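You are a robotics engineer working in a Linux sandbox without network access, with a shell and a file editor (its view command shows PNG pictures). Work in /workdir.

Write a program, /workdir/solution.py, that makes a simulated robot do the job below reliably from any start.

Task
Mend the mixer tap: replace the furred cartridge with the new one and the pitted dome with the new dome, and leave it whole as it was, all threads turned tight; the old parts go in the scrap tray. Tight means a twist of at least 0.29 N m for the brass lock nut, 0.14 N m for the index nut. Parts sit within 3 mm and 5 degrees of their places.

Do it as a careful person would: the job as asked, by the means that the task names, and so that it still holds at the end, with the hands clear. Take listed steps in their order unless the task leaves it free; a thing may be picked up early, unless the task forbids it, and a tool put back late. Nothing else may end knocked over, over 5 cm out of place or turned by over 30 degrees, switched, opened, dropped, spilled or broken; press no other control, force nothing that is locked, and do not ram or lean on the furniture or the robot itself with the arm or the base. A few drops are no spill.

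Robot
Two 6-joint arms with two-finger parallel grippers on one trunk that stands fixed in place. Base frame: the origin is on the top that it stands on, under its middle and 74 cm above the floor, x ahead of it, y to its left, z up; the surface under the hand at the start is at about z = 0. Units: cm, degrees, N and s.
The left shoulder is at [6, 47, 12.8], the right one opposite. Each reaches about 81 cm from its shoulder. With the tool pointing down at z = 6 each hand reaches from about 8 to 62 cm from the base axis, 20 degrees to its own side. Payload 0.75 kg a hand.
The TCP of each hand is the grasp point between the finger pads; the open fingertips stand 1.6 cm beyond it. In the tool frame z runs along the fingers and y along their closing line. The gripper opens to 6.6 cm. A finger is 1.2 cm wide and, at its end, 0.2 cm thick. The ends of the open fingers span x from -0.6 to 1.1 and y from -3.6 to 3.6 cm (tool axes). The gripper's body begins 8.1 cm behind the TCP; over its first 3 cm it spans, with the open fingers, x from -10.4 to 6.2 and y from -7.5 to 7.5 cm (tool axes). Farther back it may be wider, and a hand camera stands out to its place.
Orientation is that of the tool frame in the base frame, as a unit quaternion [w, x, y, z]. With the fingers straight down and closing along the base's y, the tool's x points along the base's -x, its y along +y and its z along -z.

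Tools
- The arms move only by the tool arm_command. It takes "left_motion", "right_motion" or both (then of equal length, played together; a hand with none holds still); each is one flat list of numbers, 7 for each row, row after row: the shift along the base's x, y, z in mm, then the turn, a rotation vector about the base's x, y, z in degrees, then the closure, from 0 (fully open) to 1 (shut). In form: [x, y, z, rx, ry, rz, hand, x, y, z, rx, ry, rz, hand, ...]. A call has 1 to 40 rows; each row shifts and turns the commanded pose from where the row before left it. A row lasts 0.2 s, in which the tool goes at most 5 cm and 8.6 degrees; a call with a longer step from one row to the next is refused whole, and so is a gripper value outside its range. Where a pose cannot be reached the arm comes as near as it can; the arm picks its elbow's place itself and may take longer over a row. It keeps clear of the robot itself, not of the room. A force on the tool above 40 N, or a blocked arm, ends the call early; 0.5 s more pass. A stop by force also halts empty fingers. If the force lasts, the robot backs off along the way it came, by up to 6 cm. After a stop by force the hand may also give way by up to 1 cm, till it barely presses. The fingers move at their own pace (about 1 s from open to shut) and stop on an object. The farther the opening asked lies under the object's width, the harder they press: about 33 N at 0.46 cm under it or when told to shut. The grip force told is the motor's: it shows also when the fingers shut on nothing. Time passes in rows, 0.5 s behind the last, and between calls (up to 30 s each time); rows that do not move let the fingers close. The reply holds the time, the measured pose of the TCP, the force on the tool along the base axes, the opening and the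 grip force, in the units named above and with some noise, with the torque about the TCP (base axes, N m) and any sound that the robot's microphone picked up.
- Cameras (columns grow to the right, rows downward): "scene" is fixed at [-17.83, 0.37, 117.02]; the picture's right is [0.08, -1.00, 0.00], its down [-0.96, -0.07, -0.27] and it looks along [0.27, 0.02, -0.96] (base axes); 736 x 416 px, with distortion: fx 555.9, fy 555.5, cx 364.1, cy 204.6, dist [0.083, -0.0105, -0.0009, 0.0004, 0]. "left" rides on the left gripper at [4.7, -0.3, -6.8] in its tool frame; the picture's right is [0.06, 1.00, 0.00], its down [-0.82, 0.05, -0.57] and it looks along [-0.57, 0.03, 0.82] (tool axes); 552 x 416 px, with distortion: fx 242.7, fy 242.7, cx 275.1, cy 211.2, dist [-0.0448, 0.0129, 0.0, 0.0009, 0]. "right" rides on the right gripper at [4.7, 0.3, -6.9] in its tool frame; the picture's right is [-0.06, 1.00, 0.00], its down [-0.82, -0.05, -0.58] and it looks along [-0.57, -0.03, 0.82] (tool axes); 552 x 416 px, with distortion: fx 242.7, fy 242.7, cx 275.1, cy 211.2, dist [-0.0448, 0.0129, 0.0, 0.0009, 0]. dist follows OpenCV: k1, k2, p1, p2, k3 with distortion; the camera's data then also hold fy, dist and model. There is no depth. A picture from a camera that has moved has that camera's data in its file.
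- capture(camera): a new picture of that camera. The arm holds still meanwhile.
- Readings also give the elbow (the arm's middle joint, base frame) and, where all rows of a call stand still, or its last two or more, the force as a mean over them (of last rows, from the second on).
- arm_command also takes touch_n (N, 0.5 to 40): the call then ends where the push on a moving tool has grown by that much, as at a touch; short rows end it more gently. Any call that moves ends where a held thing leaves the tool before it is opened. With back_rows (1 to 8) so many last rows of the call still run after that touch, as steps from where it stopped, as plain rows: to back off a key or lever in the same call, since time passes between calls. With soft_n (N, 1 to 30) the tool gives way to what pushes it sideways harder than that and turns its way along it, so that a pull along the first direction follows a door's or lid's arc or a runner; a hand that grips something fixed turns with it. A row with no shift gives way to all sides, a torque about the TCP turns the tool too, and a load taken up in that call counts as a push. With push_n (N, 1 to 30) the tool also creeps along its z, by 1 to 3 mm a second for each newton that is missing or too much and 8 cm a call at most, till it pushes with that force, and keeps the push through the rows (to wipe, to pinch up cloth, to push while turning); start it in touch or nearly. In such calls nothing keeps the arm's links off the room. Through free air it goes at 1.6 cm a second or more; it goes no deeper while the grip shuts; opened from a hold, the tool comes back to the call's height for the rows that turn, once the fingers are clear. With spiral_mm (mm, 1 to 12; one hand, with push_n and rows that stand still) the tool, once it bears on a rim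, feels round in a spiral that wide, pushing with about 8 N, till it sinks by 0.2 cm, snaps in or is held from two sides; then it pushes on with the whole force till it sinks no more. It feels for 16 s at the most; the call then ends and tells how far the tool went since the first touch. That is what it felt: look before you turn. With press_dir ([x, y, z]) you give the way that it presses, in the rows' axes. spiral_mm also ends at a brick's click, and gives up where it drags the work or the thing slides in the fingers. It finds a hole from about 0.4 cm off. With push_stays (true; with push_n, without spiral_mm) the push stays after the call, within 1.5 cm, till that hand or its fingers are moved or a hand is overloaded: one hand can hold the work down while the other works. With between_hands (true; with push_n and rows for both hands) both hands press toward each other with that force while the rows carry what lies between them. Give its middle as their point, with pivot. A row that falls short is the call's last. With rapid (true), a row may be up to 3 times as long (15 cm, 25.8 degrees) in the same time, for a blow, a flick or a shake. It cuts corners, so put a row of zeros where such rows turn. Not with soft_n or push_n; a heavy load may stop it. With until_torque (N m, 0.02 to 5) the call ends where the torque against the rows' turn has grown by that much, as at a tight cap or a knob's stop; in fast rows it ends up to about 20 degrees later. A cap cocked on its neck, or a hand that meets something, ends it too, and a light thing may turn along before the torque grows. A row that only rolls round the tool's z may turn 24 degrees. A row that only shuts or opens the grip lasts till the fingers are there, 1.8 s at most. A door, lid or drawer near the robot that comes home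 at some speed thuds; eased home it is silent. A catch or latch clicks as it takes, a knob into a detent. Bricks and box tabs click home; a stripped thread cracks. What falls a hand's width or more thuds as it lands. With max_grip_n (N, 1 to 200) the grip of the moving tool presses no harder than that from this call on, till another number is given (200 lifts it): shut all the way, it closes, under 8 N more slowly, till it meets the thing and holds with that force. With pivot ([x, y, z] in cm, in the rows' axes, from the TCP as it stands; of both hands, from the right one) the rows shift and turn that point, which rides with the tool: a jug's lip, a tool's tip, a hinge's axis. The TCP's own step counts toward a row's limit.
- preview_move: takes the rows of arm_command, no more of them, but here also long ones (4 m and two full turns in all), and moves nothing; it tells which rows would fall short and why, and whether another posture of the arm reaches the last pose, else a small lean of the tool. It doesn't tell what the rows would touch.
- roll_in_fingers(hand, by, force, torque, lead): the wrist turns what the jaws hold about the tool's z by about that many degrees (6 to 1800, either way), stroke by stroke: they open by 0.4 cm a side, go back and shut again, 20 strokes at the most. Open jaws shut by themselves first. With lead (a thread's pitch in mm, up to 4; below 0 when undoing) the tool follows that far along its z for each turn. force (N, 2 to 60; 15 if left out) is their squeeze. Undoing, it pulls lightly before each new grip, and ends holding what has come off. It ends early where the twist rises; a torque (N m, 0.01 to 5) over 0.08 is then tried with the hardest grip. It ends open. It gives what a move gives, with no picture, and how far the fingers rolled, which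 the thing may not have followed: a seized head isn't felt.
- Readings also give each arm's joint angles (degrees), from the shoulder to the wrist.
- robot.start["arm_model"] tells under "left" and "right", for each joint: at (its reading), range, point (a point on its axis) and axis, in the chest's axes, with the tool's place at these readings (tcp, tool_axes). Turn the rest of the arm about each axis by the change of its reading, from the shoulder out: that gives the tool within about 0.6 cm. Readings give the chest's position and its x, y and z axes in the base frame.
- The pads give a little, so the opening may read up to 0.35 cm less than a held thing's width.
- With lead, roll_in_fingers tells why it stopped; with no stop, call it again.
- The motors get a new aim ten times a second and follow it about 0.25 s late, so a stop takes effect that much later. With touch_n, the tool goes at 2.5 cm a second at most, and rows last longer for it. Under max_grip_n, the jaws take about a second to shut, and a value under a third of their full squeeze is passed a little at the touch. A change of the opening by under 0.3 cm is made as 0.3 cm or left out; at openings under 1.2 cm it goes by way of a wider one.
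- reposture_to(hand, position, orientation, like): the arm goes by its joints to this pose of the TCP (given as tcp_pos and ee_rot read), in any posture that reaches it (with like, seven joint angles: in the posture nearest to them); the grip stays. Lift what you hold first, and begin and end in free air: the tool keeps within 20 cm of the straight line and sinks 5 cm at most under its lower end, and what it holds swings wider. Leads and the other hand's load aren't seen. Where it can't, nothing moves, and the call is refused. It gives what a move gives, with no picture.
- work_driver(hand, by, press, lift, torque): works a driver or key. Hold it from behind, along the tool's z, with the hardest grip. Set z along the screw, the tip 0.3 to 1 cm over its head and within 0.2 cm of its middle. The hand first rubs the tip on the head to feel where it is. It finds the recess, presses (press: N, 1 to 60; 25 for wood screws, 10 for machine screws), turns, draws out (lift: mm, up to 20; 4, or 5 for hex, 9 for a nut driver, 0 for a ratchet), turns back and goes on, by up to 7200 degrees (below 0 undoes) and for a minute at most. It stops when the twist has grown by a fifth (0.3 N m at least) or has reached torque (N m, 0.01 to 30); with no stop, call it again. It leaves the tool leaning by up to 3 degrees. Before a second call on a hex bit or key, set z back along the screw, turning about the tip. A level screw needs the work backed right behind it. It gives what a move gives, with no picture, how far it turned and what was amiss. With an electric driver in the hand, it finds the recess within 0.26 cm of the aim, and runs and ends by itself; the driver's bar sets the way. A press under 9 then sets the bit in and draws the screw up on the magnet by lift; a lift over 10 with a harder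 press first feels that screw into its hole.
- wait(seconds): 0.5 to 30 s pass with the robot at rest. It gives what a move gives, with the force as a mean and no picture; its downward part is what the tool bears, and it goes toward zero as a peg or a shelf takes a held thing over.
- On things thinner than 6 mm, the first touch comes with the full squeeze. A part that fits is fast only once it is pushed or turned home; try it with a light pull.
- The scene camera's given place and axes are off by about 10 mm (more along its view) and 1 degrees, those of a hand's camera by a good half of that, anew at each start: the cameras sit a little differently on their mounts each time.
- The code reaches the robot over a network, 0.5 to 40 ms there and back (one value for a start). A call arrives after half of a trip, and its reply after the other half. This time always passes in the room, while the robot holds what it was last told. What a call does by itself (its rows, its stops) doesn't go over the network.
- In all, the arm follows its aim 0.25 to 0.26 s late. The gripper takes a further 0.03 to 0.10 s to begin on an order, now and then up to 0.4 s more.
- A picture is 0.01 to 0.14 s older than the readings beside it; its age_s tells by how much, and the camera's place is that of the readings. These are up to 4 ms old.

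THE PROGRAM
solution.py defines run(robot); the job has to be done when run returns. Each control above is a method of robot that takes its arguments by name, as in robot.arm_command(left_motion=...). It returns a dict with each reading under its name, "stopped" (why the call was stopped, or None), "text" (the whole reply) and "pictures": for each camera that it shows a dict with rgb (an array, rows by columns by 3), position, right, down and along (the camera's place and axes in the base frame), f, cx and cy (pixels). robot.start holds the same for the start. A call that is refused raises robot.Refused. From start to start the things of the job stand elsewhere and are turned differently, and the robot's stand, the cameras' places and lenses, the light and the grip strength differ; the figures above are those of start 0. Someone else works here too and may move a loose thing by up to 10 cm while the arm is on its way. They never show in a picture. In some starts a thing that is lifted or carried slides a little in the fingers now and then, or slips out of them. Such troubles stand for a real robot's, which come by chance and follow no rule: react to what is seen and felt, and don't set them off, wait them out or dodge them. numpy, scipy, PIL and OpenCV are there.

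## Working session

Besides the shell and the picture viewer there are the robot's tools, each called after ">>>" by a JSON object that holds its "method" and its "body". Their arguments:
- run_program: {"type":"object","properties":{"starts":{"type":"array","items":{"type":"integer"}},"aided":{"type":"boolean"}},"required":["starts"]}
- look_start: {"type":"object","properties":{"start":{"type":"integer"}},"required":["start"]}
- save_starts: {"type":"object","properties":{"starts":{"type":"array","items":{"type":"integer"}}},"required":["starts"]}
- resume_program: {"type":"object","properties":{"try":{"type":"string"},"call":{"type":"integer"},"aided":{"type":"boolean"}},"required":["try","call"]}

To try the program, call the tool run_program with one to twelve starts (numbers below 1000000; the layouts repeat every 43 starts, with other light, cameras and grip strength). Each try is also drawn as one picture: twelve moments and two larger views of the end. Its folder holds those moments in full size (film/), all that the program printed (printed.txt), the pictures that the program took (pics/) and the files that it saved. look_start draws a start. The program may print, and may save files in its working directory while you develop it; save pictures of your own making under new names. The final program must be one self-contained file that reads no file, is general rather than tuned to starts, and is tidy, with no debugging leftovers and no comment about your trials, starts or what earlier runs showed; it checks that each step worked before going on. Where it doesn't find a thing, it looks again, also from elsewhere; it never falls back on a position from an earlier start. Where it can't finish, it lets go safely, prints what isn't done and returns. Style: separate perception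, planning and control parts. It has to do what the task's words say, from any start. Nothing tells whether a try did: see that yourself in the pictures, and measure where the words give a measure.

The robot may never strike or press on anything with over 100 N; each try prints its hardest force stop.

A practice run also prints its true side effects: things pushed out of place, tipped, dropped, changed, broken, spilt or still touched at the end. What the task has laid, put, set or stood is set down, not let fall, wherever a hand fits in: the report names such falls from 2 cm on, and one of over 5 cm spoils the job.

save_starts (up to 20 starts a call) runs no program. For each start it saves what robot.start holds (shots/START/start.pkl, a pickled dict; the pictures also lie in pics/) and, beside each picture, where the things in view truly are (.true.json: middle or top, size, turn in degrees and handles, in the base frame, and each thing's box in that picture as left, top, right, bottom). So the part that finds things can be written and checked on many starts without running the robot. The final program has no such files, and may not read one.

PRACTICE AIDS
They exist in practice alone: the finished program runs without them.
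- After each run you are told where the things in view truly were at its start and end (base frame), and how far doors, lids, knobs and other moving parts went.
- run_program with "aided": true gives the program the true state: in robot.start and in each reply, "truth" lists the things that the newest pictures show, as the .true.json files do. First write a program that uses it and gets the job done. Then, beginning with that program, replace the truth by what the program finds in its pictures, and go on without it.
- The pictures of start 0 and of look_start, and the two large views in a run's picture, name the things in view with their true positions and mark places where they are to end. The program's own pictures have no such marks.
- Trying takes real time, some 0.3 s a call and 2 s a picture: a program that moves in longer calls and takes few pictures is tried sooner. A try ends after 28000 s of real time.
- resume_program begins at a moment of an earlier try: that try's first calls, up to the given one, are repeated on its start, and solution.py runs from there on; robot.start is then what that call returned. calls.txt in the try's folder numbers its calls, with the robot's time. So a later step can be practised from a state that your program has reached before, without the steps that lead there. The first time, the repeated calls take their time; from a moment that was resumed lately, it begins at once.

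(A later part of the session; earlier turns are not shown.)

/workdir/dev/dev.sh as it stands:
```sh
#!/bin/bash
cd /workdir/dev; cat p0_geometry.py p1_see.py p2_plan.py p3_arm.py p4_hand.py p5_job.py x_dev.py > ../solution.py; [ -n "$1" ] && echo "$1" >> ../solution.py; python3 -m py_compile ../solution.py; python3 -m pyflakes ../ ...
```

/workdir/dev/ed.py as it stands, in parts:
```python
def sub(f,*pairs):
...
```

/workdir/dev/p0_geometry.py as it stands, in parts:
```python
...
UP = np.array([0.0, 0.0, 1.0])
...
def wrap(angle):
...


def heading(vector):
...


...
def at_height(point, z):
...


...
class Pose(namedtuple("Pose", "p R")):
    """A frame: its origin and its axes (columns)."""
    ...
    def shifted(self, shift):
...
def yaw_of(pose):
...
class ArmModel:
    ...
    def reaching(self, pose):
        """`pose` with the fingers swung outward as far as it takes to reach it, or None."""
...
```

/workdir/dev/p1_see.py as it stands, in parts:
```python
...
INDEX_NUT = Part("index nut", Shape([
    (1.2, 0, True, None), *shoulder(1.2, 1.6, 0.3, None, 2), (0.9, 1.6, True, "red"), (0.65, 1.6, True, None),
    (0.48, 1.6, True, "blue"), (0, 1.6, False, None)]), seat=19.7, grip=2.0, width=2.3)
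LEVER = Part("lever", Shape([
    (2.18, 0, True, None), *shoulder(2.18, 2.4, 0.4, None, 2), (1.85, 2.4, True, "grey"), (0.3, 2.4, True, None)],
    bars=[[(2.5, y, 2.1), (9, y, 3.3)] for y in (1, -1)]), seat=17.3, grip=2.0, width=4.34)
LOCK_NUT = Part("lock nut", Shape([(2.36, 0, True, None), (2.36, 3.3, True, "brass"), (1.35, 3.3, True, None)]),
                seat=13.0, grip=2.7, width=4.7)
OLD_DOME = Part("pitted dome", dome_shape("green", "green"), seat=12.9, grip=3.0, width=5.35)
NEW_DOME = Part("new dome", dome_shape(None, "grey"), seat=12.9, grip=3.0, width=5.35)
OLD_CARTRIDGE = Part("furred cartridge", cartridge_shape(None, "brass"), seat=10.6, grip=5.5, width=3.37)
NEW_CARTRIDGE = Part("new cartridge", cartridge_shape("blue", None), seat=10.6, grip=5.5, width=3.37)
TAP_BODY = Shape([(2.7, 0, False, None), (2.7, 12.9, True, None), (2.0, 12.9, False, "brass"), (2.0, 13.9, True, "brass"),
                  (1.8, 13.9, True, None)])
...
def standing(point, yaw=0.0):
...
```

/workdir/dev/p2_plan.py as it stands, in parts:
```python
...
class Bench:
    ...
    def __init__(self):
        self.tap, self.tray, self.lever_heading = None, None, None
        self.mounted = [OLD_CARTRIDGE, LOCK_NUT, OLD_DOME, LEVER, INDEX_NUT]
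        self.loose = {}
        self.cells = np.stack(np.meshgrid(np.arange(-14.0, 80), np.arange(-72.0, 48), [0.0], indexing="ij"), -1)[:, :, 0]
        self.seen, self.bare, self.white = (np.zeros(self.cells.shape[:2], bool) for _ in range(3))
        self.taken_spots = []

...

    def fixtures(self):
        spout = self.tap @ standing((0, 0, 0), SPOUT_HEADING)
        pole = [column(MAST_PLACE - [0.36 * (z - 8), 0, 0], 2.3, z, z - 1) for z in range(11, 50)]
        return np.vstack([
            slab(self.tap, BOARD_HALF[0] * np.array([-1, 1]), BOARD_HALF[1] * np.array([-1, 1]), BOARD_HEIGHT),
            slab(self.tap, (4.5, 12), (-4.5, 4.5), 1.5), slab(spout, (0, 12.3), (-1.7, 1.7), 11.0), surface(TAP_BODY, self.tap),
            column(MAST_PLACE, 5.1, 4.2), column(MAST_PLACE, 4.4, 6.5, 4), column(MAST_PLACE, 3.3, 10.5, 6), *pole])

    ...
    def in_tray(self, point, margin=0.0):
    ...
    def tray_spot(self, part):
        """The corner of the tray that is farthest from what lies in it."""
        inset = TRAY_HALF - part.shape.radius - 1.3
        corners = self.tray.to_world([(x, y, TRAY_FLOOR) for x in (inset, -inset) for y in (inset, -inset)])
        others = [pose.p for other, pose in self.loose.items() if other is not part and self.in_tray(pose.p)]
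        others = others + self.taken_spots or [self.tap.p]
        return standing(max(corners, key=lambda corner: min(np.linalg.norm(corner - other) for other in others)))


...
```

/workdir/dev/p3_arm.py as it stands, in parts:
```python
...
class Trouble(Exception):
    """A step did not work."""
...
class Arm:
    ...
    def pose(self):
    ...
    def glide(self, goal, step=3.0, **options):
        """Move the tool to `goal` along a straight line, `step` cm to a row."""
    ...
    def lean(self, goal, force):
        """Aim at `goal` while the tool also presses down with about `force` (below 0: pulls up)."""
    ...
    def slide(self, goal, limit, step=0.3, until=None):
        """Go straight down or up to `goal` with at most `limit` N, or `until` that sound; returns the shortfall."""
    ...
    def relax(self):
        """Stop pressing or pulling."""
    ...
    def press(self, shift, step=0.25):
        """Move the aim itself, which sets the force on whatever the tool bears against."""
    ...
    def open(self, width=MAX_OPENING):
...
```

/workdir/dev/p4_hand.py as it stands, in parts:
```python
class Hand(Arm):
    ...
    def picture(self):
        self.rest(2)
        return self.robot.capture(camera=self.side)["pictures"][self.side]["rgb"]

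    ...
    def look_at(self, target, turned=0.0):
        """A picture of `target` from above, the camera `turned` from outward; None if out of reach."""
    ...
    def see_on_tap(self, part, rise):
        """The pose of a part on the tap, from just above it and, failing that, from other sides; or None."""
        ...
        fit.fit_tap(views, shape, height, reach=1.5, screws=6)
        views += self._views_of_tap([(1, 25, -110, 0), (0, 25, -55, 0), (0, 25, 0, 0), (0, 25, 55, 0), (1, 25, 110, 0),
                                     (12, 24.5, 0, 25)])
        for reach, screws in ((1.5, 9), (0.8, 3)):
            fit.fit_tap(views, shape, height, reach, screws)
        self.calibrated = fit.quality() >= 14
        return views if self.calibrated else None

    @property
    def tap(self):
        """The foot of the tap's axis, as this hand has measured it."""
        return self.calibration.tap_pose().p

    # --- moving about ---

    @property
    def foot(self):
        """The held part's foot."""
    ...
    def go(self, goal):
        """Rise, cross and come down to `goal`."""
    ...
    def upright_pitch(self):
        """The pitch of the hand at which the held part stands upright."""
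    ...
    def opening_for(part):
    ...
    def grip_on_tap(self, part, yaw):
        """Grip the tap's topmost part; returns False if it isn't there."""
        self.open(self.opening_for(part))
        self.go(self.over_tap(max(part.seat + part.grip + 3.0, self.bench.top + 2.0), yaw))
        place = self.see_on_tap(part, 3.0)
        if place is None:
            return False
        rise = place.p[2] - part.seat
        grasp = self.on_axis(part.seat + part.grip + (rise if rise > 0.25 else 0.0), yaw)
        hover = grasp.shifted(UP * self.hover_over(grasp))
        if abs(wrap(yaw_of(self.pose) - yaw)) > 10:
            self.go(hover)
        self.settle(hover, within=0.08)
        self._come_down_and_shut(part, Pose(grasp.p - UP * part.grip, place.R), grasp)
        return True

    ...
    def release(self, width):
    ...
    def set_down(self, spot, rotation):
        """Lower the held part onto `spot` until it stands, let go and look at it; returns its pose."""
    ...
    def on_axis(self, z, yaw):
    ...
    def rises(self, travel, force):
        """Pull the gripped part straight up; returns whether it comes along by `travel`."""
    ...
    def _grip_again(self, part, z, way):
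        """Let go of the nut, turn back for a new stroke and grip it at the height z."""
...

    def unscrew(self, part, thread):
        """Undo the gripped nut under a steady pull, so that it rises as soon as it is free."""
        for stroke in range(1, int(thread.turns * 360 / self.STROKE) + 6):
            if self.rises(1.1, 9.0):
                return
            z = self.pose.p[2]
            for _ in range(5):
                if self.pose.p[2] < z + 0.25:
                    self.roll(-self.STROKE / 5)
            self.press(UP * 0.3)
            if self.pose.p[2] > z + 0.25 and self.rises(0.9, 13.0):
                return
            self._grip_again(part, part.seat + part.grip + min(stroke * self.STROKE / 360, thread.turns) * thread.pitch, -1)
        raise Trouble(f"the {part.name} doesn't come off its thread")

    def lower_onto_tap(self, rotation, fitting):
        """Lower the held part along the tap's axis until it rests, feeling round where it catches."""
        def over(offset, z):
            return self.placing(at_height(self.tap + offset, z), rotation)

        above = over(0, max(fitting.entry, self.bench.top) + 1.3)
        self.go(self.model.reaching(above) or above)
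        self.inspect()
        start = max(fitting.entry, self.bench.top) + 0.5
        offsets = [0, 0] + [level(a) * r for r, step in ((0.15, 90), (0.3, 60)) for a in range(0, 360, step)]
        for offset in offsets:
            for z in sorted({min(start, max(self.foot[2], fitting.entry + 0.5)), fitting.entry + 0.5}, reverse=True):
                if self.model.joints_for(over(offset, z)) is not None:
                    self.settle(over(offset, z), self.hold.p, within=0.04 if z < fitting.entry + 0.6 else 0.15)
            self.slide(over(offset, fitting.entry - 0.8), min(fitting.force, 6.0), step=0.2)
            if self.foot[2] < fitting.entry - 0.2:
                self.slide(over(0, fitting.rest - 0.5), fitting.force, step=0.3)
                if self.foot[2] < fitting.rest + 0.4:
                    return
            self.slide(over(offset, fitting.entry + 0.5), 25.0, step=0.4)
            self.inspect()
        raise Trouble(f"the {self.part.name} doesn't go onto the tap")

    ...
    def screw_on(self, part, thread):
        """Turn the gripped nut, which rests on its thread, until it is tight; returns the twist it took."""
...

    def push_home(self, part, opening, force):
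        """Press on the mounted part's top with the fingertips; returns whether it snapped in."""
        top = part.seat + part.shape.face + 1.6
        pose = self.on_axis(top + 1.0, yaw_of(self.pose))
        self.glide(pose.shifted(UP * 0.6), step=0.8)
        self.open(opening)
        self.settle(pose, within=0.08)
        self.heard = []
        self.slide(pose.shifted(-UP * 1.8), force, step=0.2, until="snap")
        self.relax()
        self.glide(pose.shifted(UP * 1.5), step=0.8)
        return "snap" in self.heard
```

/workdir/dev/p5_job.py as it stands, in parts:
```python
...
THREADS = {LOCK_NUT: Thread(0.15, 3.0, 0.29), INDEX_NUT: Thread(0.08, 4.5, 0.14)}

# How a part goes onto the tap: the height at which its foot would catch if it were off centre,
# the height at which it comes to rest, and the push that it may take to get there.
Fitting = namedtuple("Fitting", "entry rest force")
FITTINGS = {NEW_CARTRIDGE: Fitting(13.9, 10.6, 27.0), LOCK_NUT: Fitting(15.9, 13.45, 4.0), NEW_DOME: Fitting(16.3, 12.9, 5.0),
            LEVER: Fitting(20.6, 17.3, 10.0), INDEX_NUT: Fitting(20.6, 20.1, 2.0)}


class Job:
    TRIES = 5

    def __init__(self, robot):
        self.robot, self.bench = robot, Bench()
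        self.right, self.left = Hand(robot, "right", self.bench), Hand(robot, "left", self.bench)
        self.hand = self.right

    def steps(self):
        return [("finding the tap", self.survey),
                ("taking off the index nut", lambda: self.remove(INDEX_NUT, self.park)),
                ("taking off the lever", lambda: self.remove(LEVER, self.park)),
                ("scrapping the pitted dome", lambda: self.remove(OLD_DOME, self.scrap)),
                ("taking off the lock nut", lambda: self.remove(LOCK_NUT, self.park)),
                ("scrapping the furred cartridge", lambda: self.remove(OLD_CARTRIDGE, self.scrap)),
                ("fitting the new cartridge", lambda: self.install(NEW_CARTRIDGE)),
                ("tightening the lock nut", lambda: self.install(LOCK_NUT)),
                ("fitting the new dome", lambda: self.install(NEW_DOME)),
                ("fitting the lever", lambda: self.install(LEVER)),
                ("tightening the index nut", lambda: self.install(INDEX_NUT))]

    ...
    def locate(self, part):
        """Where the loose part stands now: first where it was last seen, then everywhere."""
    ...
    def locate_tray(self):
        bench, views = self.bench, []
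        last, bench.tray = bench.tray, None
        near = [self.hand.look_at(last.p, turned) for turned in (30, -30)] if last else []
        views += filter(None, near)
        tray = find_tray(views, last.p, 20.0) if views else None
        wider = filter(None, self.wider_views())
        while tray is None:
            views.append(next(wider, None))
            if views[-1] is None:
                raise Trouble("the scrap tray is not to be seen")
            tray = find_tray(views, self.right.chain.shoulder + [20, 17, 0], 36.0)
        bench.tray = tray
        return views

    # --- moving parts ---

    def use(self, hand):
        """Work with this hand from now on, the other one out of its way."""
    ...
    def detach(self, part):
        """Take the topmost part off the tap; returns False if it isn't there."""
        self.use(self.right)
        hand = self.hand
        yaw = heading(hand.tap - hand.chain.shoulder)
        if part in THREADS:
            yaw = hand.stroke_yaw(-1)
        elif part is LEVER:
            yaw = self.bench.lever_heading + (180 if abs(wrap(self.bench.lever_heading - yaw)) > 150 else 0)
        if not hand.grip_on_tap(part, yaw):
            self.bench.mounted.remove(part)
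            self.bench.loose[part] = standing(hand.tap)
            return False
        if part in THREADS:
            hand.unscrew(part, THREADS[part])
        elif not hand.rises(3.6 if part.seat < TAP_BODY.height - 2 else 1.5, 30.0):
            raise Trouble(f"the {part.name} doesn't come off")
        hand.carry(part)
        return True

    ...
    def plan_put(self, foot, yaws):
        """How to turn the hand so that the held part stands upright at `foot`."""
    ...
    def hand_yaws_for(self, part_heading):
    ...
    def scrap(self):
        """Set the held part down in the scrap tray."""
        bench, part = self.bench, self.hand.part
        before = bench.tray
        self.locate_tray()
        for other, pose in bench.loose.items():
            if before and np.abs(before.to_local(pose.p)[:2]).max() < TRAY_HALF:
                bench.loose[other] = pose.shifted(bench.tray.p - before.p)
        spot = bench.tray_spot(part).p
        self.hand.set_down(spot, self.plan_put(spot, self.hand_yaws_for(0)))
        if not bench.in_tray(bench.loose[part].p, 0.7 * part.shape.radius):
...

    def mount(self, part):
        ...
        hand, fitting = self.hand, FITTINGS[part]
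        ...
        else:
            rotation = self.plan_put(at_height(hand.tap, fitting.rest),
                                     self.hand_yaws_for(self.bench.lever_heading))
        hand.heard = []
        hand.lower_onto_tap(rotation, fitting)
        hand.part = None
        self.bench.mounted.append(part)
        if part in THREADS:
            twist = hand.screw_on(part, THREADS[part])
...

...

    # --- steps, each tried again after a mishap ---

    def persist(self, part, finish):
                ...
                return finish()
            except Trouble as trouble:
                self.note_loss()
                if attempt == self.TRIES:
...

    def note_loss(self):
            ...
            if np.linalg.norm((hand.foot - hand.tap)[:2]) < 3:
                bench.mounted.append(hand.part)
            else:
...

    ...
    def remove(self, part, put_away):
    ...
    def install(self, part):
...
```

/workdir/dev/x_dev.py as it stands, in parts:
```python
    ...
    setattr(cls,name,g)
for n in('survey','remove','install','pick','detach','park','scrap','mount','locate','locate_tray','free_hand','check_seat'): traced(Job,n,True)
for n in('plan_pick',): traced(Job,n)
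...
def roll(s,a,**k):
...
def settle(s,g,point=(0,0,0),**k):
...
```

```bash
cd /workdir/dev && cat ed.py && cat > e34.py <<'EOF'
from ed import sub
sub('p2_plan.py',
("""        self.mounted = [OLD_CARTRIDGE, LOCK_NUT, OLD_DOME, LEVER, INDEX_NUT]
""","""        self.mounted = [OLD_CARTRIDGE, LOCK_NUT, OLD_DOME, LEVER, INDEX_NUT]
        self.proud = 0.0  # how far the topmost part stands above its seat
"""),
(("    @property\n    def top(self):","    def fixtures"),
'''    def put_on(self, part, foot):
        self.mounted.append(part)
        self.proud = float(np.clip(foot - part.seat, 0.0, 3.5))

    def take_off(self, part):
        self.mounted.remove(part)
        self.proud = 0.0

    @property
    def top(self):
        tops = [part.seat + part.shape.height + (1.0 if part is LEVER else 0.0) for part in self.mounted]
        return max([TAP_BODY.height] + tops) + self.proud

'''),
("""        others = others + self.taken_spots or [self.tap.p]
        return standing(max(corners, key=lambda corner: min(np.linalg.norm(corner - other) for other in others)))
""","""        return max(corners, key=lambda corner: np.linalg.norm(corner - (others or [self.tap.p]), axis=1).min())
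"""),
)
sub('p4_hand.py',
("""            self.bench.mounted.remove(part)
            rise =""","""            self.bench.take_off(part)
            rise ="""),
("place = self.see_on_tap(part, 3.0)","place = self.see_on_tap(part, 3.5)"),
(("    def unscrew(","    def lower_onto_tap"),
'''    def unscrew(self, part, thread):
        """Undo the gripped nut under a steady light pull, so that it rises as soon as it is free."""
        for stroke in range(1, int(thread.turns * 360 / self.STROKE) + 7):
            free = self.pose.p[2] + 0.25
            self.lean(self.pose.shifted(UP * 0.35), -4.0)
            for _ in range(5):
                if self.pose.p[2] < free:
                    self.roll(-self.STROKE / 5)
            self.press(UP * 0.3)
            if self.pose.p[2] > free and self.rises(0.9, 7.0):
                return
            risen = min(stroke * self.STROKE / 360, thread.turns) * thread.pitch
            self._grip_again(part, part.seat + part.grip + risen, -1)
        raise Trouble(f"the {part.name} doesn't come off its thread")

'''),
("""        above = over(0, max(fitting.entry, self.bench.top) + 1.3)
""","""        force = fitting.force if abs(self.upright_pitch()) < 12 else min(fitting.force, 8.0)
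        above = over(0, max(fitting.entry, self.bench.top) + 1.3)
"""),
("min(fitting.force, 6.0), step=0.2)","min(force, 6.0), step=0.2)"),
("""                self.slide(over(0, fitting.rest - 0.5), fitting.force, step=0.3)
                if self.foot[2] < fitting.rest + 0.4:
""","""                self.slide(over(0, self.part.seat - 0.5), force, step=0.3)
                if self.foot[2] < fitting.deep:
"""),
(("    def push_home(",None),
'''    def rise_from(self, part):
        """Take the open fingers straight up from the tap's topmost part."""
        self.open(self.opening_for(part))
        above = Pose(at_height(self.pose.p, part.seat + self.bench.proud + part.grip + 3.0), self.pose.R)
        self.glide(self.model.reaching(above) or above, step=0.8)

    def push_home(self, part, push):
        """Press on a face of the tap's topmost part with both fingertips, till it snaps in or goes no farther."""
        near = np.linalg.norm((self.pose.p - self.tap)[:2]) < 3 and abs(self.q[5]) < 150
        yaw = yaw_of(self.pose) if near else heading(self.tap - self.chain.shoulder)
        seated = self.on_axis(part.seat + push.face + 1.6, yaw)
        above = seated.shifted(UP * (self.bench.proud + 1.5))
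        self.go(above.shifted(UP * 0.5))
        self.open(push.opening)
        self.settle(above, within=0.06)
        self.slide(seated.shifted(-UP * 0.6), 28.0, step=0.25, until="snap")
        self.relax()
        self.glide(self.pose.shifted(UP * 2.0), step=0.8)
        self.bench.proud = 0.0
'''),
("""        return self.robot.capture(camera=self.side)["pictures"][self.side]["rgb"]""",
"""        return self.robot.capture(camera=self.side)["pictures"][self.side]["rgb"]"""),
)
sub('p5_job.py',
(("# How a part goes onto","class Job"),
'''# How a part goes onto the tap: the height at which its foot would catch if it were off centre,
# the height below which it may be let go, and the push that it may take to get there.
Fitting = namedtuple("Fitting", "entry deep force")
FITTINGS = {NEW_CARTRIDGE: Fitting(13.9, 13.65, 22.0), LOCK_NUT: Fitting(15.9, 13.85, 4.0),
            NEW_DOME: Fitting(16.3, 13.3, 5.0), LEVER: Fitting(20.6, 17.7, 10.0), INDEX_NUT: Fitting(20.6, 20.5, 2.0)}

# Where the fingertips press on a push fit: the height of a face above its foot, and their opening.
Push = namedtuple("Push", "face opening")
PUSHES = {NEW_CARTRIDGE: Push(5.2, 2.75), LEVER: Push(2.4, 1.8)}


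'''),
("""                ("tightening the index nut", lambda: self.install(INDEX_NUT))]""",
"""                ("tightening the index nut", lambda: self.install(INDEX_NUT)),
                ("checking the scrap tray", self.check_scrap)]"""),
("""            self.bench.mounted.remove(part)
            self.bench.loose[part] = standing(hand.tap)""","""            self.bench.take_off(part)
            self.bench.loose[part] = standing(hand.tap)"""),
("""        bench, views = self.bench, []
        last, bench.tray = bench.tray, None
        near = [self.hand.look_at(last.p, turned) for turned in (30, -30)] if last else []
        views += filter(None, near)
""","""        \"\"\"Find the tray anew; what stands in it has moved with it.\"\"\"
        bench, last = self.bench, self.bench.tray
        inside = [part for part, pose in bench.loose.items() if bench.in_tray(pose.p)]
        views = list(filter(None, (self.hand.look_at(last.p, turned) for turned in (30, -30)))) if last else []
"""),
("""        bench.tray = tray
        return views
""","""        bench.tray = tray
        for part in inside:
            bench.loose[part] = bench.loose[part].shifted(tray.p - last.p)
"""),
(("        before = bench.tray\n","        self.hand.set_down(spot, self.plan_put(spot, self.hand_yaws_for(0)))"),
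"""        self.locate_tray()
        spot = bench.tray_spot(part)
"""),
("at_height(hand.tap, fitting.rest),\n                                     self.hand","at_height(hand.tap, part.seat), self.hand"),
(("        hand.part = None\n        self.bench.mounted.append(part)\n        if part in THREADS","    # --- steps, each"),
'''        self.bench.put_on(part, hand.foot[2])
        hand.part = None
        if part in THREADS:
            twist = hand.screw_on(part, THREADS[part])
            print(f"The {part.name} is tightened to about {twist:.2f} N m.")
            self.bench.proud = 0.0
        else:
            hand.release(hand.opening_for(part))
        if not self.sits(part):
            if part in PUSHES:
                self.use(self.right)
                self.hand.push_home(part, PUSHES[part])
            if part not in PUSHES or not self.sits(part):
                raise Trouble(f"the {part.name} doesn't sit in its place")

    def sits(self, part):
        """Whether the part that has just been fitted is seen in its place; the lever must have snapped in, too."""
        hand, bench = self.hand, self.bench
        hand.rise_from(part)
        seen = hand.see_on_tap(part, bench.proud + 1.5)
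        if seen is None:
            raise Trouble(f"the {part.name} is not to be seen on the tap")
        rise = seen.p[2] - part.seat
        bench.proud = rise if rise > 0.28 else 0.0
        if part is LEVER and abs(wrap(heading(seen.R[:, 0]) - bench.lever_heading)) > 3.5:
            raise Trouble("the lever doesn't point the way it did")
        return not bench.proud and (part is not LEVER or "snap" in hand.heard)

    def check_scrap(self):
        """See that the old parts are still in the tray."""
        self.use(self.right)
        self.locate_tray()
        for part in (OLD_DOME, OLD_CARTRIDGE):
            if not self.bench.in_tray(self.locate(part).p):
                self.remove(part, self.scrap)

'''),
("bench.mounted.append(hand.part)","bench.put_on(hand.part, hand.foot[2])"),
("    except Trouble as trouble:\n        print(f\"Stopped","    except (Trouble, robot.Refused) as trouble:\n        print(f\"Stopped"),
)
EOF
cp -r /workdir/dev /workdir/dev_bak33; python3 e34.py; sed -i "s/'check_seat')/'sits','check_scrap')/" x_dev.py; ./dev.sh; diff ../dev_bak33/p4_hand.py p4_hand.py | tail -40
```

```text
def sub(f,*pairs):
    s=open(f).read()
    for a,b in pairs:
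        if isinstance(a,tuple):
            i=s.index(a[0]); j=s.index(a[1],i) if a[1] else len(s); s=s[:i]+b+s[j:]
        else:
            assert a in s,(f,a); s=s.replace(a,b)
    open(f,'w').write(s)
>             self.slide(over(offset, fitting.entry - 0.8), min(force, 6.0), step=0.2)
300,301c301,302
<                 self.slide(over(0, fitting.rest - 0.5), fitting.force, step=0.3)
<                 if self.foot[2] < fitting.rest + 0.4:
---
>                 self.slide(over(0, self.part.seat - 0.5), force, step=0.3)
>                 if self.foot[2] < fitting.deep:
341,349c342,357
<     def push_home(self, part, opening, force):
<         """Press on the mounted part's top with the fingertips; returns whether it snapped in."""
<         top = part.seat + part.shape.face + 1.6
<         pose = self.on_axis(top + 1.0, yaw_of(self.pose))
<         self.glide(pose.shifted(UP * 0.6), step=0.8)
<         self.open(opening)
<         self.settle(pose, within=0.08)
<         self.heard = []
<         self.slide(pose.shifted(-UP * 1.8), force, step=0.2, until="snap")
---
>     def rise_from(self, part):
>         """Take the open fingers straight up from the tap's topmost part."""
>         self.open(self.opening_for(part))
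>         above = Pose(at_height(self.pose.p, part.seat + self.bench.proud + part.grip + 3.0), self.pose.R)
>         self.glide(self.model.reaching(above) or above, step=0.8)
> 
>     def push_home(self, part, push):
>         """Press on a face of the tap's topmost part with both fingertips, till it snaps in or goes no farther."""
>         near = np.linalg.norm((self.pose.p - self.tap)[:2]) < 3 and abs(self.q[5]) < 150
>         yaw = yaw_of(self.pose) if near else heading(self.tap - self.chain.shoulder)
>         seated = self.on_axis(part.seat + push.face + 1.6, yaw)
>         above = seated.shifted(UP * (self.bench.proud + 1.5))
>         self.go(above.shifted(UP * 0.5))
>         self.open(push.opening)
>         self.settle(above, within=0.06)
>         self.slide(seated.shifted(-UP * 0.6), 28.0, step=0.25, until="snap")
351,352c359,360
<         self.glide(pose.shifted(UP * 1.5), step=0.8)
<         return "snap" in self.heard
---
>         self.glide(self.pose.shifted(UP * 2.0), step=0.8)
>         self.bench.proud = 0.0
```

```bash
cd /workdir/dev && python3 - <<'EOF'
from ed import sub
sub('p5_job.py',("        hand.heard = []\n","        self.right.heard, self.left.heard = [], []\n"))
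EOF
./dev.sh
```

```text
(no output)
```

>>> {"method": "run_program", "body": {"starts": [13,2,3,5,6,7,9,10,11,14], "aided": true}}

```text
start 13: the program ran to its end; ended at 1350 s after 1257 calls; force stops 0; side effects: none; picture: runs/034_start13/film.png
truly, at the start (base frame, cm): new cartridge middle [32.0, 10.9, 5.0], turned 52.0 degrees; new dome middle [18.8, -0.1, 2.2], turned -117.0 degrees; tap lever middle [32.3, -2.0, 19.0], turned -150.0 degrees; index nut middle [34.0, -5.0, 20.5], turned -150.0 degrees; pitted dome middle [34.0, -5.0, 15.1], turned -150.0 degrees; mixer scrap top [40.9, -22.5, 0.4], turned -82.0 degrees; scrap tray middle [40.9, -22.5, 1.3], turned -82.0 degrees; tap leaflet middle [52.3, 33.4, 13.3], turned -110.0 degrees; large float middle [15.0, -29.0, 1.3], turned -79.0 degrees
truly, at the end (base frame, cm): new cartridge middle [34.0, -5.0, 15.6], turned 37.0 degrees; new dome middle [34.1, -5.0, 15.1], turned 138.0 degrees; tap lever middle [32.4, -2.0, 19.0], turned -153.0 degrees; index nut middle [34.0, -5.0, 20.5], turned 57.0 degrees; furred cartridge middle [37.4, -19.8, 5.4], turned 168.0 degrees; pitted dome middle [43.3, -24.2, 2.6], turned -162.0 degrees; mixer scrap top [40.9, -22.5, 0.4], turned -82.0 degrees; tap leaflet middle [52.3, 33.4, 13.3], turned -110.0 degrees; large float middle [15.0, -29.0, 1.3], turned -79.0 degrees
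The hand can't bring the new cartridge to its place; trying again.
The lock nut is tightened to about 0.47 N m.
The lever is not where it was; trying again.
The index nut is tightened to about 0.22 N m.
The tap is mended.

start 2: the program ran to its end; ended at 1239 s after 1162 calls; force stops 0; side effects: none; picture: runs/034_start2/film.png
truly, at the start (base frame, cm): new cartridge middle [11.9, 0.1, 5.0], turned -48.0 degrees; new dome middle [20.5, -13.2, 2.2], turned -108.0 degrees; tap lever middle [22.3, 3.0, 19.0], turned -150.0 degrees; index nut middle [24.0, 0.0, 20.5], turned -150.0 degrees; pitted dome middle [24.0, 0.0, 15.1], turned -150.0 degrees; mixer scrap top [32.3, -31.6, 0.4], turned -84.0 degrees; tap leaflet middle [42.8, 39.8, 13.3], turned -92.0 degrees; scrap tray middle [32.3, -31.6, 1.3], turned -84.0 degrees; large float middle [5.0, -24.0, 1.3], turned -79.0 degrees
truly, at the end (base frame, cm): new dome middle [24.1, 0.0, 15.1], turned -47.0 degrees; tap lever middle [22.3, 2.9, 19.0], turned -149.0 degrees; index nut middle [24.0, 0.0, 20.5], turned 50.0 degrees; furred cartridge middle [28.7, -28.8, 5.4], turned -174.0 degrees; pitted dome middle [34.7, -33.5, 2.6], turned -175.0 degrees; mixer scrap top [32.3, -31.6, 0.4], turned -84.0 degrees; tap leaflet middle [42.8, 39.8, 13.3], turned -92.0 degrees; scrap tray middle [32.3, -31.6, 1.3], turned -84.0 degrees; easing oil cap middle [66.0, -58.0, 15.2], turned -103.0 degrees
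The lock nut is tightened to about 0.47 N m.
The new dome is not where it was; trying again.
Something is in the way of the fingers at the index nut; trying again.
The index nut is tightened to about 0.35 N m.
The tap is mended.

start 3: the program ran to its end; ended at 1050 s after 999 calls; force stops 0; side effects: none; picture: runs/034_start3/film.png
truly, at the start (base frame, cm): new cartridge middle [9.5, -6.8, 5.0], turned 159.0 degrees; new dome middle [29.1, -22.3, 2.2], turned -59.0 degrees; tap lever middle [17.3, -2.0, 19.0], turned -150.0 degrees; index nut middle [19.0, -5.0, 20.5], turned -150.0 degrees; pitted dome middle [19.0, -5.0, 15.1], turned -150.0 degrees; mixer scrap top [26.9, -38.0, 0.4], turned -81.0 degrees; scrap tray middle [26.9, -38.0, 1.3], turned -81.0 degrees; tap leaflet middle [45.7, 16.8, 13.3], turned -91.0 degrees; large float middle [0.0, -29.0, 1.3], turned -79.0 degrees
truly, at the end (base frame, cm): new dome middle [19.0, -5.0, 15.1], turned -29.0 degrees; tap lever middle [17.3, -2.0, 19.0], turned -150.0 degrees; index nut middle [19.0, -5.0, 20.5], turned 48.0 degrees; furred cartridge middle [23.4, -35.3, 5.4], turned 153.0 degrees; pitted dome middle [29.3, -39.8, 2.6], turned -178.0 degrees; mixer scrap top [26.9, -38.0, 0.4], turned -81.0 degrees; scrap tray middle [26.9, -38.0, 1.3], turned -81.0 degrees; easing oil cap middle [61.0, -63.0, 15.2], turned -103.0 degrees; tap grease lid middle [59.0, -50.0, 4.2], turned -86.0 degrees; tap leaflet middle [45.7, 16.8, 13.3], turned -91.0 degrees; tap grease tub middle [59.0, -50.0, 2.4], turned -86.0 degrees
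The lock nut is tightened to about 0.69 N m.
The index nut is tightened to about 0.30 N m.
The tap is mended.

start 5: the program ran to its end; ended at 1129 s after 1068 calls; force stops 0; side effects: none; picture: runs/034_start5/film.png
truly, at the start (base frame, cm): new cartridge middle [14.2, -2.5, 5.0], turned -118.0 degrees; new dome middle [39.3, -8.5, 2.2], turned -95.0 degrees; tap lever middle [22.3, 3.0, 19.0], turned -150.0 degrees; index nut middle [24.0, 0.0, 20.5], turned -150.0 degrees; pitted dome middle [24.0, 0.0, 15.1], turned -150.0 degrees; mixer scrap top [20.2, -24.7, 0.4], turned -51.0 degrees; scrap tray middle [20.2, -24.7, 1.3], turned -51.0 degrees; tap leaflet middle [53.5, 33.7, 13.3], turned -99.0 degrees; large float middle [5.0, -24.0, 1.3], turned -79.0 degrees
truly, at the end (base frame, cm): new dome middle [24.0, 0.0, 15.1], turned -111.0 degrees; tap lever middle [22.3, 2.9, 19.0], turned -149.0 degrees; index nut middle [24.0, 0.0, 20.5], turned 52.0 degrees; furred cartridge middle [20.6, -20.2, 5.4], turned -143.0 degrees; pitted dome middle [19.7, -27.5, 2.6], turned -144.0 degrees; mixer scrap top [20.2, -24.7, 0.4], turned -51.0 degrees; tap leaflet middle [53.5, 33.7, 13.3], turned -99.0 degrees; easing oil cap middle [66.0, -58.0, 15.2], turned -103.0 degrees; scrap tray middle [20.2, -24.7, 1.3], turned -51.0 degrees
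The lock nut is tightened to about 0.58 N m.
The index nut is tightened to about 0.25 N m.
The tap is mended.

start 6: the program ran to its end; ended at 1077 s after 1009 calls; force stops 0; side effects: none; picture: runs/034_start6/film.png
truly, at the start (base frame, cm): new cartridge middle [29.4, -24.8, 5.0], turned 125.0 degrees; new dome middle [6.8, -9.8, 2.2], turned -20.0 degrees; tap lever middle [17.3, -2.0, 19.0], turned -150.0 degrees; index nut middle [19.0, -5.0, 20.5], turned -150.0 degrees; pitted dome middle [19.0, -5.0, 15.1], turned -150.0 degrees; mixer scrap top [16.5, -29.1, 0.4], turned -95.0 degrees; tap leaflet middle [46.9, 30.6, 13.3], turned -78.0 degrees; scrap tray middle [16.5, -29.1, 1.3], turned -95.0 degrees; large float middle [0.0, -29.0, 1.3], turned -79.0 degrees
truly, at the end (base frame, cm): new dome middle [19.1, -5.0, 15.1], turned 86.0 degrees; tap lever middle [17.2, -2.1, 19.0], turned -149.0 degrees; index nut middle [19.0, -5.0, 20.5], turned 55.0 degrees; furred cartridge middle [20.0, -26.3, 5.4], turned -177.0 degrees; pitted dome middle [14.3, -31.0, 2.6], turned -178.0 degrees; mixer scrap top [16.6, -29.1, 0.4], turned -95.0 degrees; tap leaflet middle [46.9, 30.6, 13.3], turned -78.0 degrees; easing oil cap middle [61.0, -63.0, 15.2], turned -103.0 degrees; scrap tray middle [16.6, -29.1, 1.3], turned -95.0 degrees; tap grease lid middle [59.0, -50.0, 4.2], turned -86.0 degrees; tap grease tub middle [59.0, -50.0, 2.4], turned -86.0 degrees
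The lock nut is tightened to about 0.48 N m.
The index nut is tightened to about 0.23 N m.
The tap is mended.

start 7: the program ran to its end; ended at 1170 s after 1077 calls; force stops 0; side effects: none; picture: runs/034_start7/film.png
truly, at the start (base frame, cm): new cartridge middle [36.4, -11.4, 5.0], turned -41.0 degrees; new dome middle [15.1, -7.0, 2.2], turned 72.0 degrees; tap lever middle [22.3, 3.0, 19.0], turned -150.0 degrees; index nut middle [24.0, 0.0, 20.5], turned -150.0 degrees; pitted dome middle [24.0, 0.0, 15.1], turned -150.0 degrees; mixer scrap top [22.5, -31.9, 0.4], turned -125.0 degrees; scrap tray middle [22.5, -31.9, 1.3], turned -125.0 degrees; large float middle [5.0, -24.0, 1.3], turned -79.0 degrees
truly, at the end (base frame, cm): new dome middle [24.0, -0.1, 15.1], turned -29.0 degrees; tap lever middle [22.2, 2.9, 19.0], turned -149.0 degrees; index nut middle [24.0, 0.0, 20.5], turned 57.0 degrees; furred cartridge middle [21.6, -27.5, 5.4], turned -154.0 degrees; pitted dome middle [22.8, -34.9, 2.6], turned -128.0 degrees; mixer scrap top [22.5, -31.9, 0.4], turned -125.0 degrees; scrap tray middle [22.5, -31.9, 1.3], turned -125.0 degrees; easing oil cap middle [66.0, -58.0, 15.2], turned -103.0 degrees
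The lock nut is tightened to about 0.57 N m.
The index nut is tightened to about 0.23 N m.
The tap is mended.

start 9: the program ran to its end; ended at 1087 s after 1040 calls; force stops 0; side effects: none; picture: runs/034_start9/film.png
truly, at the start (base frame, cm): new cartridge middle [31.4, -18.4, 5.0], turned 126.0 degrees; new dome middle [49.3, -12.5, 2.2], turned -105.0 degrees; tap lever middle [32.3, -2.0, 19.0], turned -150.0 degrees; index nut middle [34.0, -5.0, 20.5], turned -150.0 degrees; pitted dome middle [34.0, -5.0, 15.1], turned -150.0 degrees; mixer scrap top [37.2, -37.9, 0.4], turned -97.0 degrees; scrap tray middle [37.2, -37.9, 1.3], turned -97.0 degrees; large float middle [15.0, -29.0, 1.3], turned -79.0 degrees
truly, at the end (base frame, cm): new dome middle [34.0, -5.0, 15.1], turned -31.0 degrees; tap lever middle [32.3, -2.0, 19.0], turned -150.0 degrees; index nut middle [34.0, -5.0, 20.5], turned 42.0 degrees; furred cartridge middle [34.4, -34.4, 5.4], turned 153.0 degrees; pitted dome middle [38.9, -40.3, 2.6], turned -177.0 degrees; mixer scrap top [37.2, -37.9, 0.4], turned -97.0 degrees; scrap tray middle [37.2, -37.9, 1.3], turned -97.0 degrees; large float middle [15.0, -29.0, 1.3], turned -79.0 degrees
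The lock nut is tightened to about 0.49 N m.
The index nut is tightened to about 0.26 N m.
The tap is mended.

start 10: the program ran to its end; ended at 1140 s after 1070 calls; force stops 0; side effects: none; picture: runs/034_start10/film.png
truly, at the start (base frame, cm): new cartridge middle [8.9, 1.1, 5.0], turned -3.0 degrees; new dome middle [41.7, 0.2, 2.2], turned -53.0 degrees; tap lever middle [22.3, 3.0, 19.0], turned -150.0 degrees; index nut middle [24.0, 0.0, 20.5], turned -150.0 degrees; pitted dome middle [24.0, 0.0, 15.1], turned -150.0 degrees; mixer scrap top [32.0, -29.2, 0.4], turned -96.0 degrees; tap leaflet middle [51.2, 36.6, 13.3], turned -93.0 degrees; scrap tray middle [32.0, -29.2, 1.3], turned -96.0 degrees; large float middle [5.0, -24.0, 1.3], turned -79.0 degrees
truly, at the end (base frame, cm): new dome middle [24.0, 0.0, 15.1], turned 8.0 degrees; tap lever middle [22.3, 2.9, 19.0], turned -150.0 degrees; index nut middle [24.0, 0.0, 20.5], turned 24.0 degrees; furred cartridge middle [29.0, -25.7, 5.4], turned 142.0 degrees; pitted dome middle [34.2, -31.4, 2.6], turned 171.0 degrees; mixer scrap top [32.0, -29.2, 0.4], turned -96.0 degrees; tap leaflet middle [51.2, 36.6, 13.3], turned -93.0 degrees; scrap tray middle [32.0, -29.2, 1.3], turned -96.0 degrees; easing oil cap middle [66.0, -58.0, 15.2], turned -103.0 degrees
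The lock nut is tightened to about 0.60 N m.
The index nut is tightened to about 0.23 N m.
The tap is mended.

start 11: the program ran to its end; ended at 1256 s after 1203 calls; force stops 0; side effects: none; picture: runs/034_start11/film.png
truly, at the start (base frame, cm): new cartridge middle [24.5, -13.9, 5.0], turned -88.0 degrees; new dome middle [48.4, -16.6, 2.2], turned 46.0 degrees; tap lever middle [22.3, 3.0, 19.0], turned -150.0 degrees; index nut middle [24.0, 0.0, 20.5], turned -150.0 degrees; pitted dome middle [24.0, 0.0, 15.1], turned -150.0 degrees; mixer scrap top [20.8, -31.0, 0.4], turned -119.0 degrees; scrap tray middle [20.8, -31.0, 1.3], turned -119.0 degrees; tap leaflet middle [54.7, 30.1, 13.3], turned -71.0 degrees; large float middle [5.0, -24.0, 1.3], turned -79.0 degrees
truly, at the end (base frame, cm): new dome middle [24.0, -0.1, 15.1], turned 90.0 degrees; tap lever middle [22.5, 3.0, 19.0], turned -153.0 degrees; index nut middle [24.0, 0.0, 20.5], turned 59.0 degrees; furred cartridge middle [19.6, -26.9, 5.4], turned -113.0 degrees; pitted dome middle [21.6, -34.1, 2.6], turned 160.0 degrees; mixer scrap top [20.9, -31.0, 0.4], turned -119.0 degrees; tap leaflet middle [54.7, 30.1, 13.3], turned -71.0 degrees; scrap tray middle [20.9, -31.0, 1.3], turned -119.0 degrees; easing oil cap middle [66.0, -58.0, 15.2], turned -103.0 degrees
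The part left the fingers; trying again.
The lock nut is tightened to about 0.57 N m.
The index nut is not where it was; trying again.
The index nut is askew in the fingers; trying again.
The index nut is tightened to about 0.26 N m.
The tap is mended.

start 14: the program ran to its end; ended at 1195 s after 1117 calls; force stops 0; side effects: none; picture: runs/034_start14/film.png
truly, at the start (base frame, cm): new cartridge middle [14.6, -12.4, 5.0], turned -102.0 degrees; new dome middle [12.6, 8.3, 2.2], turned -101.0 degrees; tap lever middle [22.3, 3.0, 19.0], turned -150.0 degrees; index nut middle [24.0, 0.0, 20.5], turned -150.0 degrees; pitted dome middle [24.0, 0.0, 15.1], turned -150.0 degrees; mixer scrap top [30.5, -32.7, 0.4], turned -111.0 degrees; scrap tray middle [30.5, -32.7, 1.3], turned -111.0 degrees; tap leaflet middle [48.5, 27.0, 13.3], turned -89.0 degrees; large float middle [5.0, -24.0, 1.3], turned -79.0 degrees
truly, at the end (base frame, cm): new dome middle [24.1, 0.0, 15.1], turned -55.0 degrees; tap lever middle [22.4, 3.0, 19.0], turned -152.0 degrees; index nut middle [24.0, 0.0, 20.5], turned 52.0 degrees; furred cartridge middle [28.5, -28.8, 5.4], turned -144.0 degrees; pitted dome middle [31.9, -35.6, 2.6], turned 157.0 degrees; mixer scrap top [30.5, -32.7, 0.4], turned -111.0 degrees; tap leaflet middle [48.5, 27.0, 13.3], turned -89.0 degrees; scrap tray middle [30.5, -32.7, 1.3], turned -111.0 degrees; easing oil cap middle [66.0, -58.0, 15.2], turned -103.0 degrees
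The lock nut is tightened to about 0.68 N m.
The index nut is tightened to about 0.23 N m.
The tap is mended.
```

```bash
cd /workdir/dev; awk '/> install new cartridge/,/> install lock nut/' ../runs/034_start13/log.txt | cut -c1-220 | grep -v "   find" | head -90
```

```text
 493 > install new cartridge
 493  > pick new cartridge
 493   > locate new cartridge
 498   plan_pick right new cartridge [31.51 12.22 -0.12]/-0 -> [31.51 12.22  5.38]/y75/t30 room -0.5
 498   plan_pick left new cartridge [31.51 12.22 -0.12]/-0 -> [31.51 12.22  5.38]/y-90/t10 room 2.4
 505   fit_fingers . 6.60 -> 0.94
 505   > calibrate [34.03 -3.76  0.  ]/2 0.30 shape 0.00
 520    fit_tap [., ., .] shape 0.00 -> None [1, 1, 1, 1] q 3 [ 0.18 -0.21 -1.25  0.14  1.13 -2.76 -0.24 -0.49  0.09  0.26  0.19 -0.46] [34.09 -3.89  1.69]
 520    fit_tap [., ., .] shape 0.00 -> None [3, 3, 3, 2] q 11 [-0.23  0.44 -0.79  0.68 -0.88 -2.44 -0.23 -0.49  0.09  0.21  0.2  -0.46] [34.3  -4.62 -0.35]
 520    fit_tap [., ., .] shape 0.00 -> None [3, 3, 3, 2] q 10 [-0.36  0.4  -0.69  0.85 -0.93 -2.52 -0.23 -0.49  0.1   0.19  0.23 -0.46] [34.3  -4.6  -0.36]
 543    fit_tap [., ., .] shape 0.00 1.50 9 -> None [3, 3, 3, 2, 3, 3, 2, 4, 4, 3] q 29 [-0.72  0.12 -0.21  1.2  -1.58 -2.69 -0.23 -0.48  0.1   0.19  0.16 -0.45] [34.35 -4.93 -0.52]
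 543    fit_tap [., ., .] shape 0.00 0.80 3 -> None [3, 3, 3, 2, 3, 3, 2, 4, 4, 3] q 27 [-0.8   0.11 -0.16  1.27 -1.7  -2.62 -0.23 -0.48  0.1   0.2   0.17 -0.44] [34.36 -5.   -0.66]
 543   > locate new cartridge
 547   plan_pick left new cartridge [32.42 10.99 -0.01]/0 -> [32.42 10.99  5.49]/y-120/t10 room 2.7
 547   > grip new cartridge [32.42 10.99 -0.01]/0 [32.42 10.99  5.49]/y-120/t10
 552    measure new cartridge [32.42 10.99 -0.01]/0 3.00 0.80 -> [32.42 10.93 -0.  ]/0 TRUE [32.  10.9  0. ] tilt 0 err [ 0.06  0.03 -0.  ]
 562    slide [32.42 10.93  5.5 ]/y-120/t10 4.00 -> -0.13 p [32.36 11.07  5.37] F [-2.7  3.2  0.3]
 564    close 30.00 -> 3.33
 567   inspect -> None new cartridge hold [ 0.82 -0.    5.2 ] pitch 7.6 s0.69 TRUE [32.  10.9  4.1] tilt 0 err [-0.01 -0.11  0.06]
 567  > mount new cartridge
 567   !! TROUBLE in mount the hand can't bring the new cartridge to its place p [32.38 10.9   9.42] w 3.33
 567  > free_hand
 567   > park
 572    > set_down [23. 18.  0.] .
 576     inspect -> None new cartridge hold [0.82 0.01 5.21] pitch 7.6 s0.69 TRUE [22.5 17.9  3.2] tilt 3 err [0.05 0.17 0.22]
 585     slide [23.06 17.89  4.27]/y-60/t8 3.00 -> 1.11 p [23.19 17.8   5.38] F [ 1.3 -0.6  8.2]
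 590     measure new cartridge [23.17 17.88  0.  ]/61 2.00 0.80 -> [23.05 17.96 -0.07]/61 TRUE [22.6 17.9  0. ] tilt 0 err [ 0.09  0.06 -0.07]
 592  > pick new cartridge
 594   > locate new cartridge
 598   plan_pick right new cartridge [21.84 18.84 -0.11]/0 -> [21.84 18.84  5.39]/y90/t40 room 2.6
 598   > grip new cartridge [21.84 18.84 -0.11]/0 [21.84 18.84  5.39]/y90/t40
 603    measure new cartridge [21.84 18.84 -0.11]/0 3.00 0.80 -> [21.85 18.69 -0.14]/0 TRUE [22.6 17.9  0. ] tilt 0 err [-0.77 -0.45 -0.14]
 617    slide [21.85 18.69  5.36]/y90/t40 4.00 -> 0.02 p [22.05 18.82  5.38] F [ 3.5 10.  -0.9]
 620    close 30.00 -> 3.35
 623   inspect -> None new cartridge hold [3.56 0.   4.11] pitch 39.6 s0.79 TRUE [22.4 17.7  3.4] tilt 1 err [-0.72 -0.45 -0.06]
 623  > mount new cartridge
 623   > lower_onto_tap . [13.90, 13.65, 22.00]
 629    inspect -> None new cartridge hold [3.58 0.   4.12] pitch 39.8 s0.80 TRUE [34.1 -5.1 15.5] tilt 1 err [-0.11  0.05 -0.01]
 637    slide [34.15 -3.72 18.55]/y15/t40 6.00 -> 0.32 p [34.12 -3.74 18.88] F [-0.5  1.  10.2]
 641    slide [34.15 -3.72 15.55]/y15/t40 8.00 -> 3.33 p [34.15 -3.78 18.88] F [ 1.6  0.9 11.4]
 643   > sits new cartridge
 647    see_on_tap new cartridge 4.33 -> [34.01 -3.72 13.38]/122 s0.82 TRUE [34.1 -5.  13.5] tilt 1 err [-0.11  0.04 -0.12]
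 647   > push_home new cartridge [5.20, 2.75]
 681    slide [34.03 -3.76 16.8 ]/y15/t0 28.00 -> 0.53 p [33.85 -3.86 17.33] F [-4.  -2.1 32. ]
 683   > sits new cartridge
 687    see_on_tap new cartridge 1.50 -> [33.98 -3.75 10.58]/122 s0.74 TRUE [34.  -5.  10.6] tilt 0 err [-0.04  0.   -0.02]
 687 > install lock nut
```

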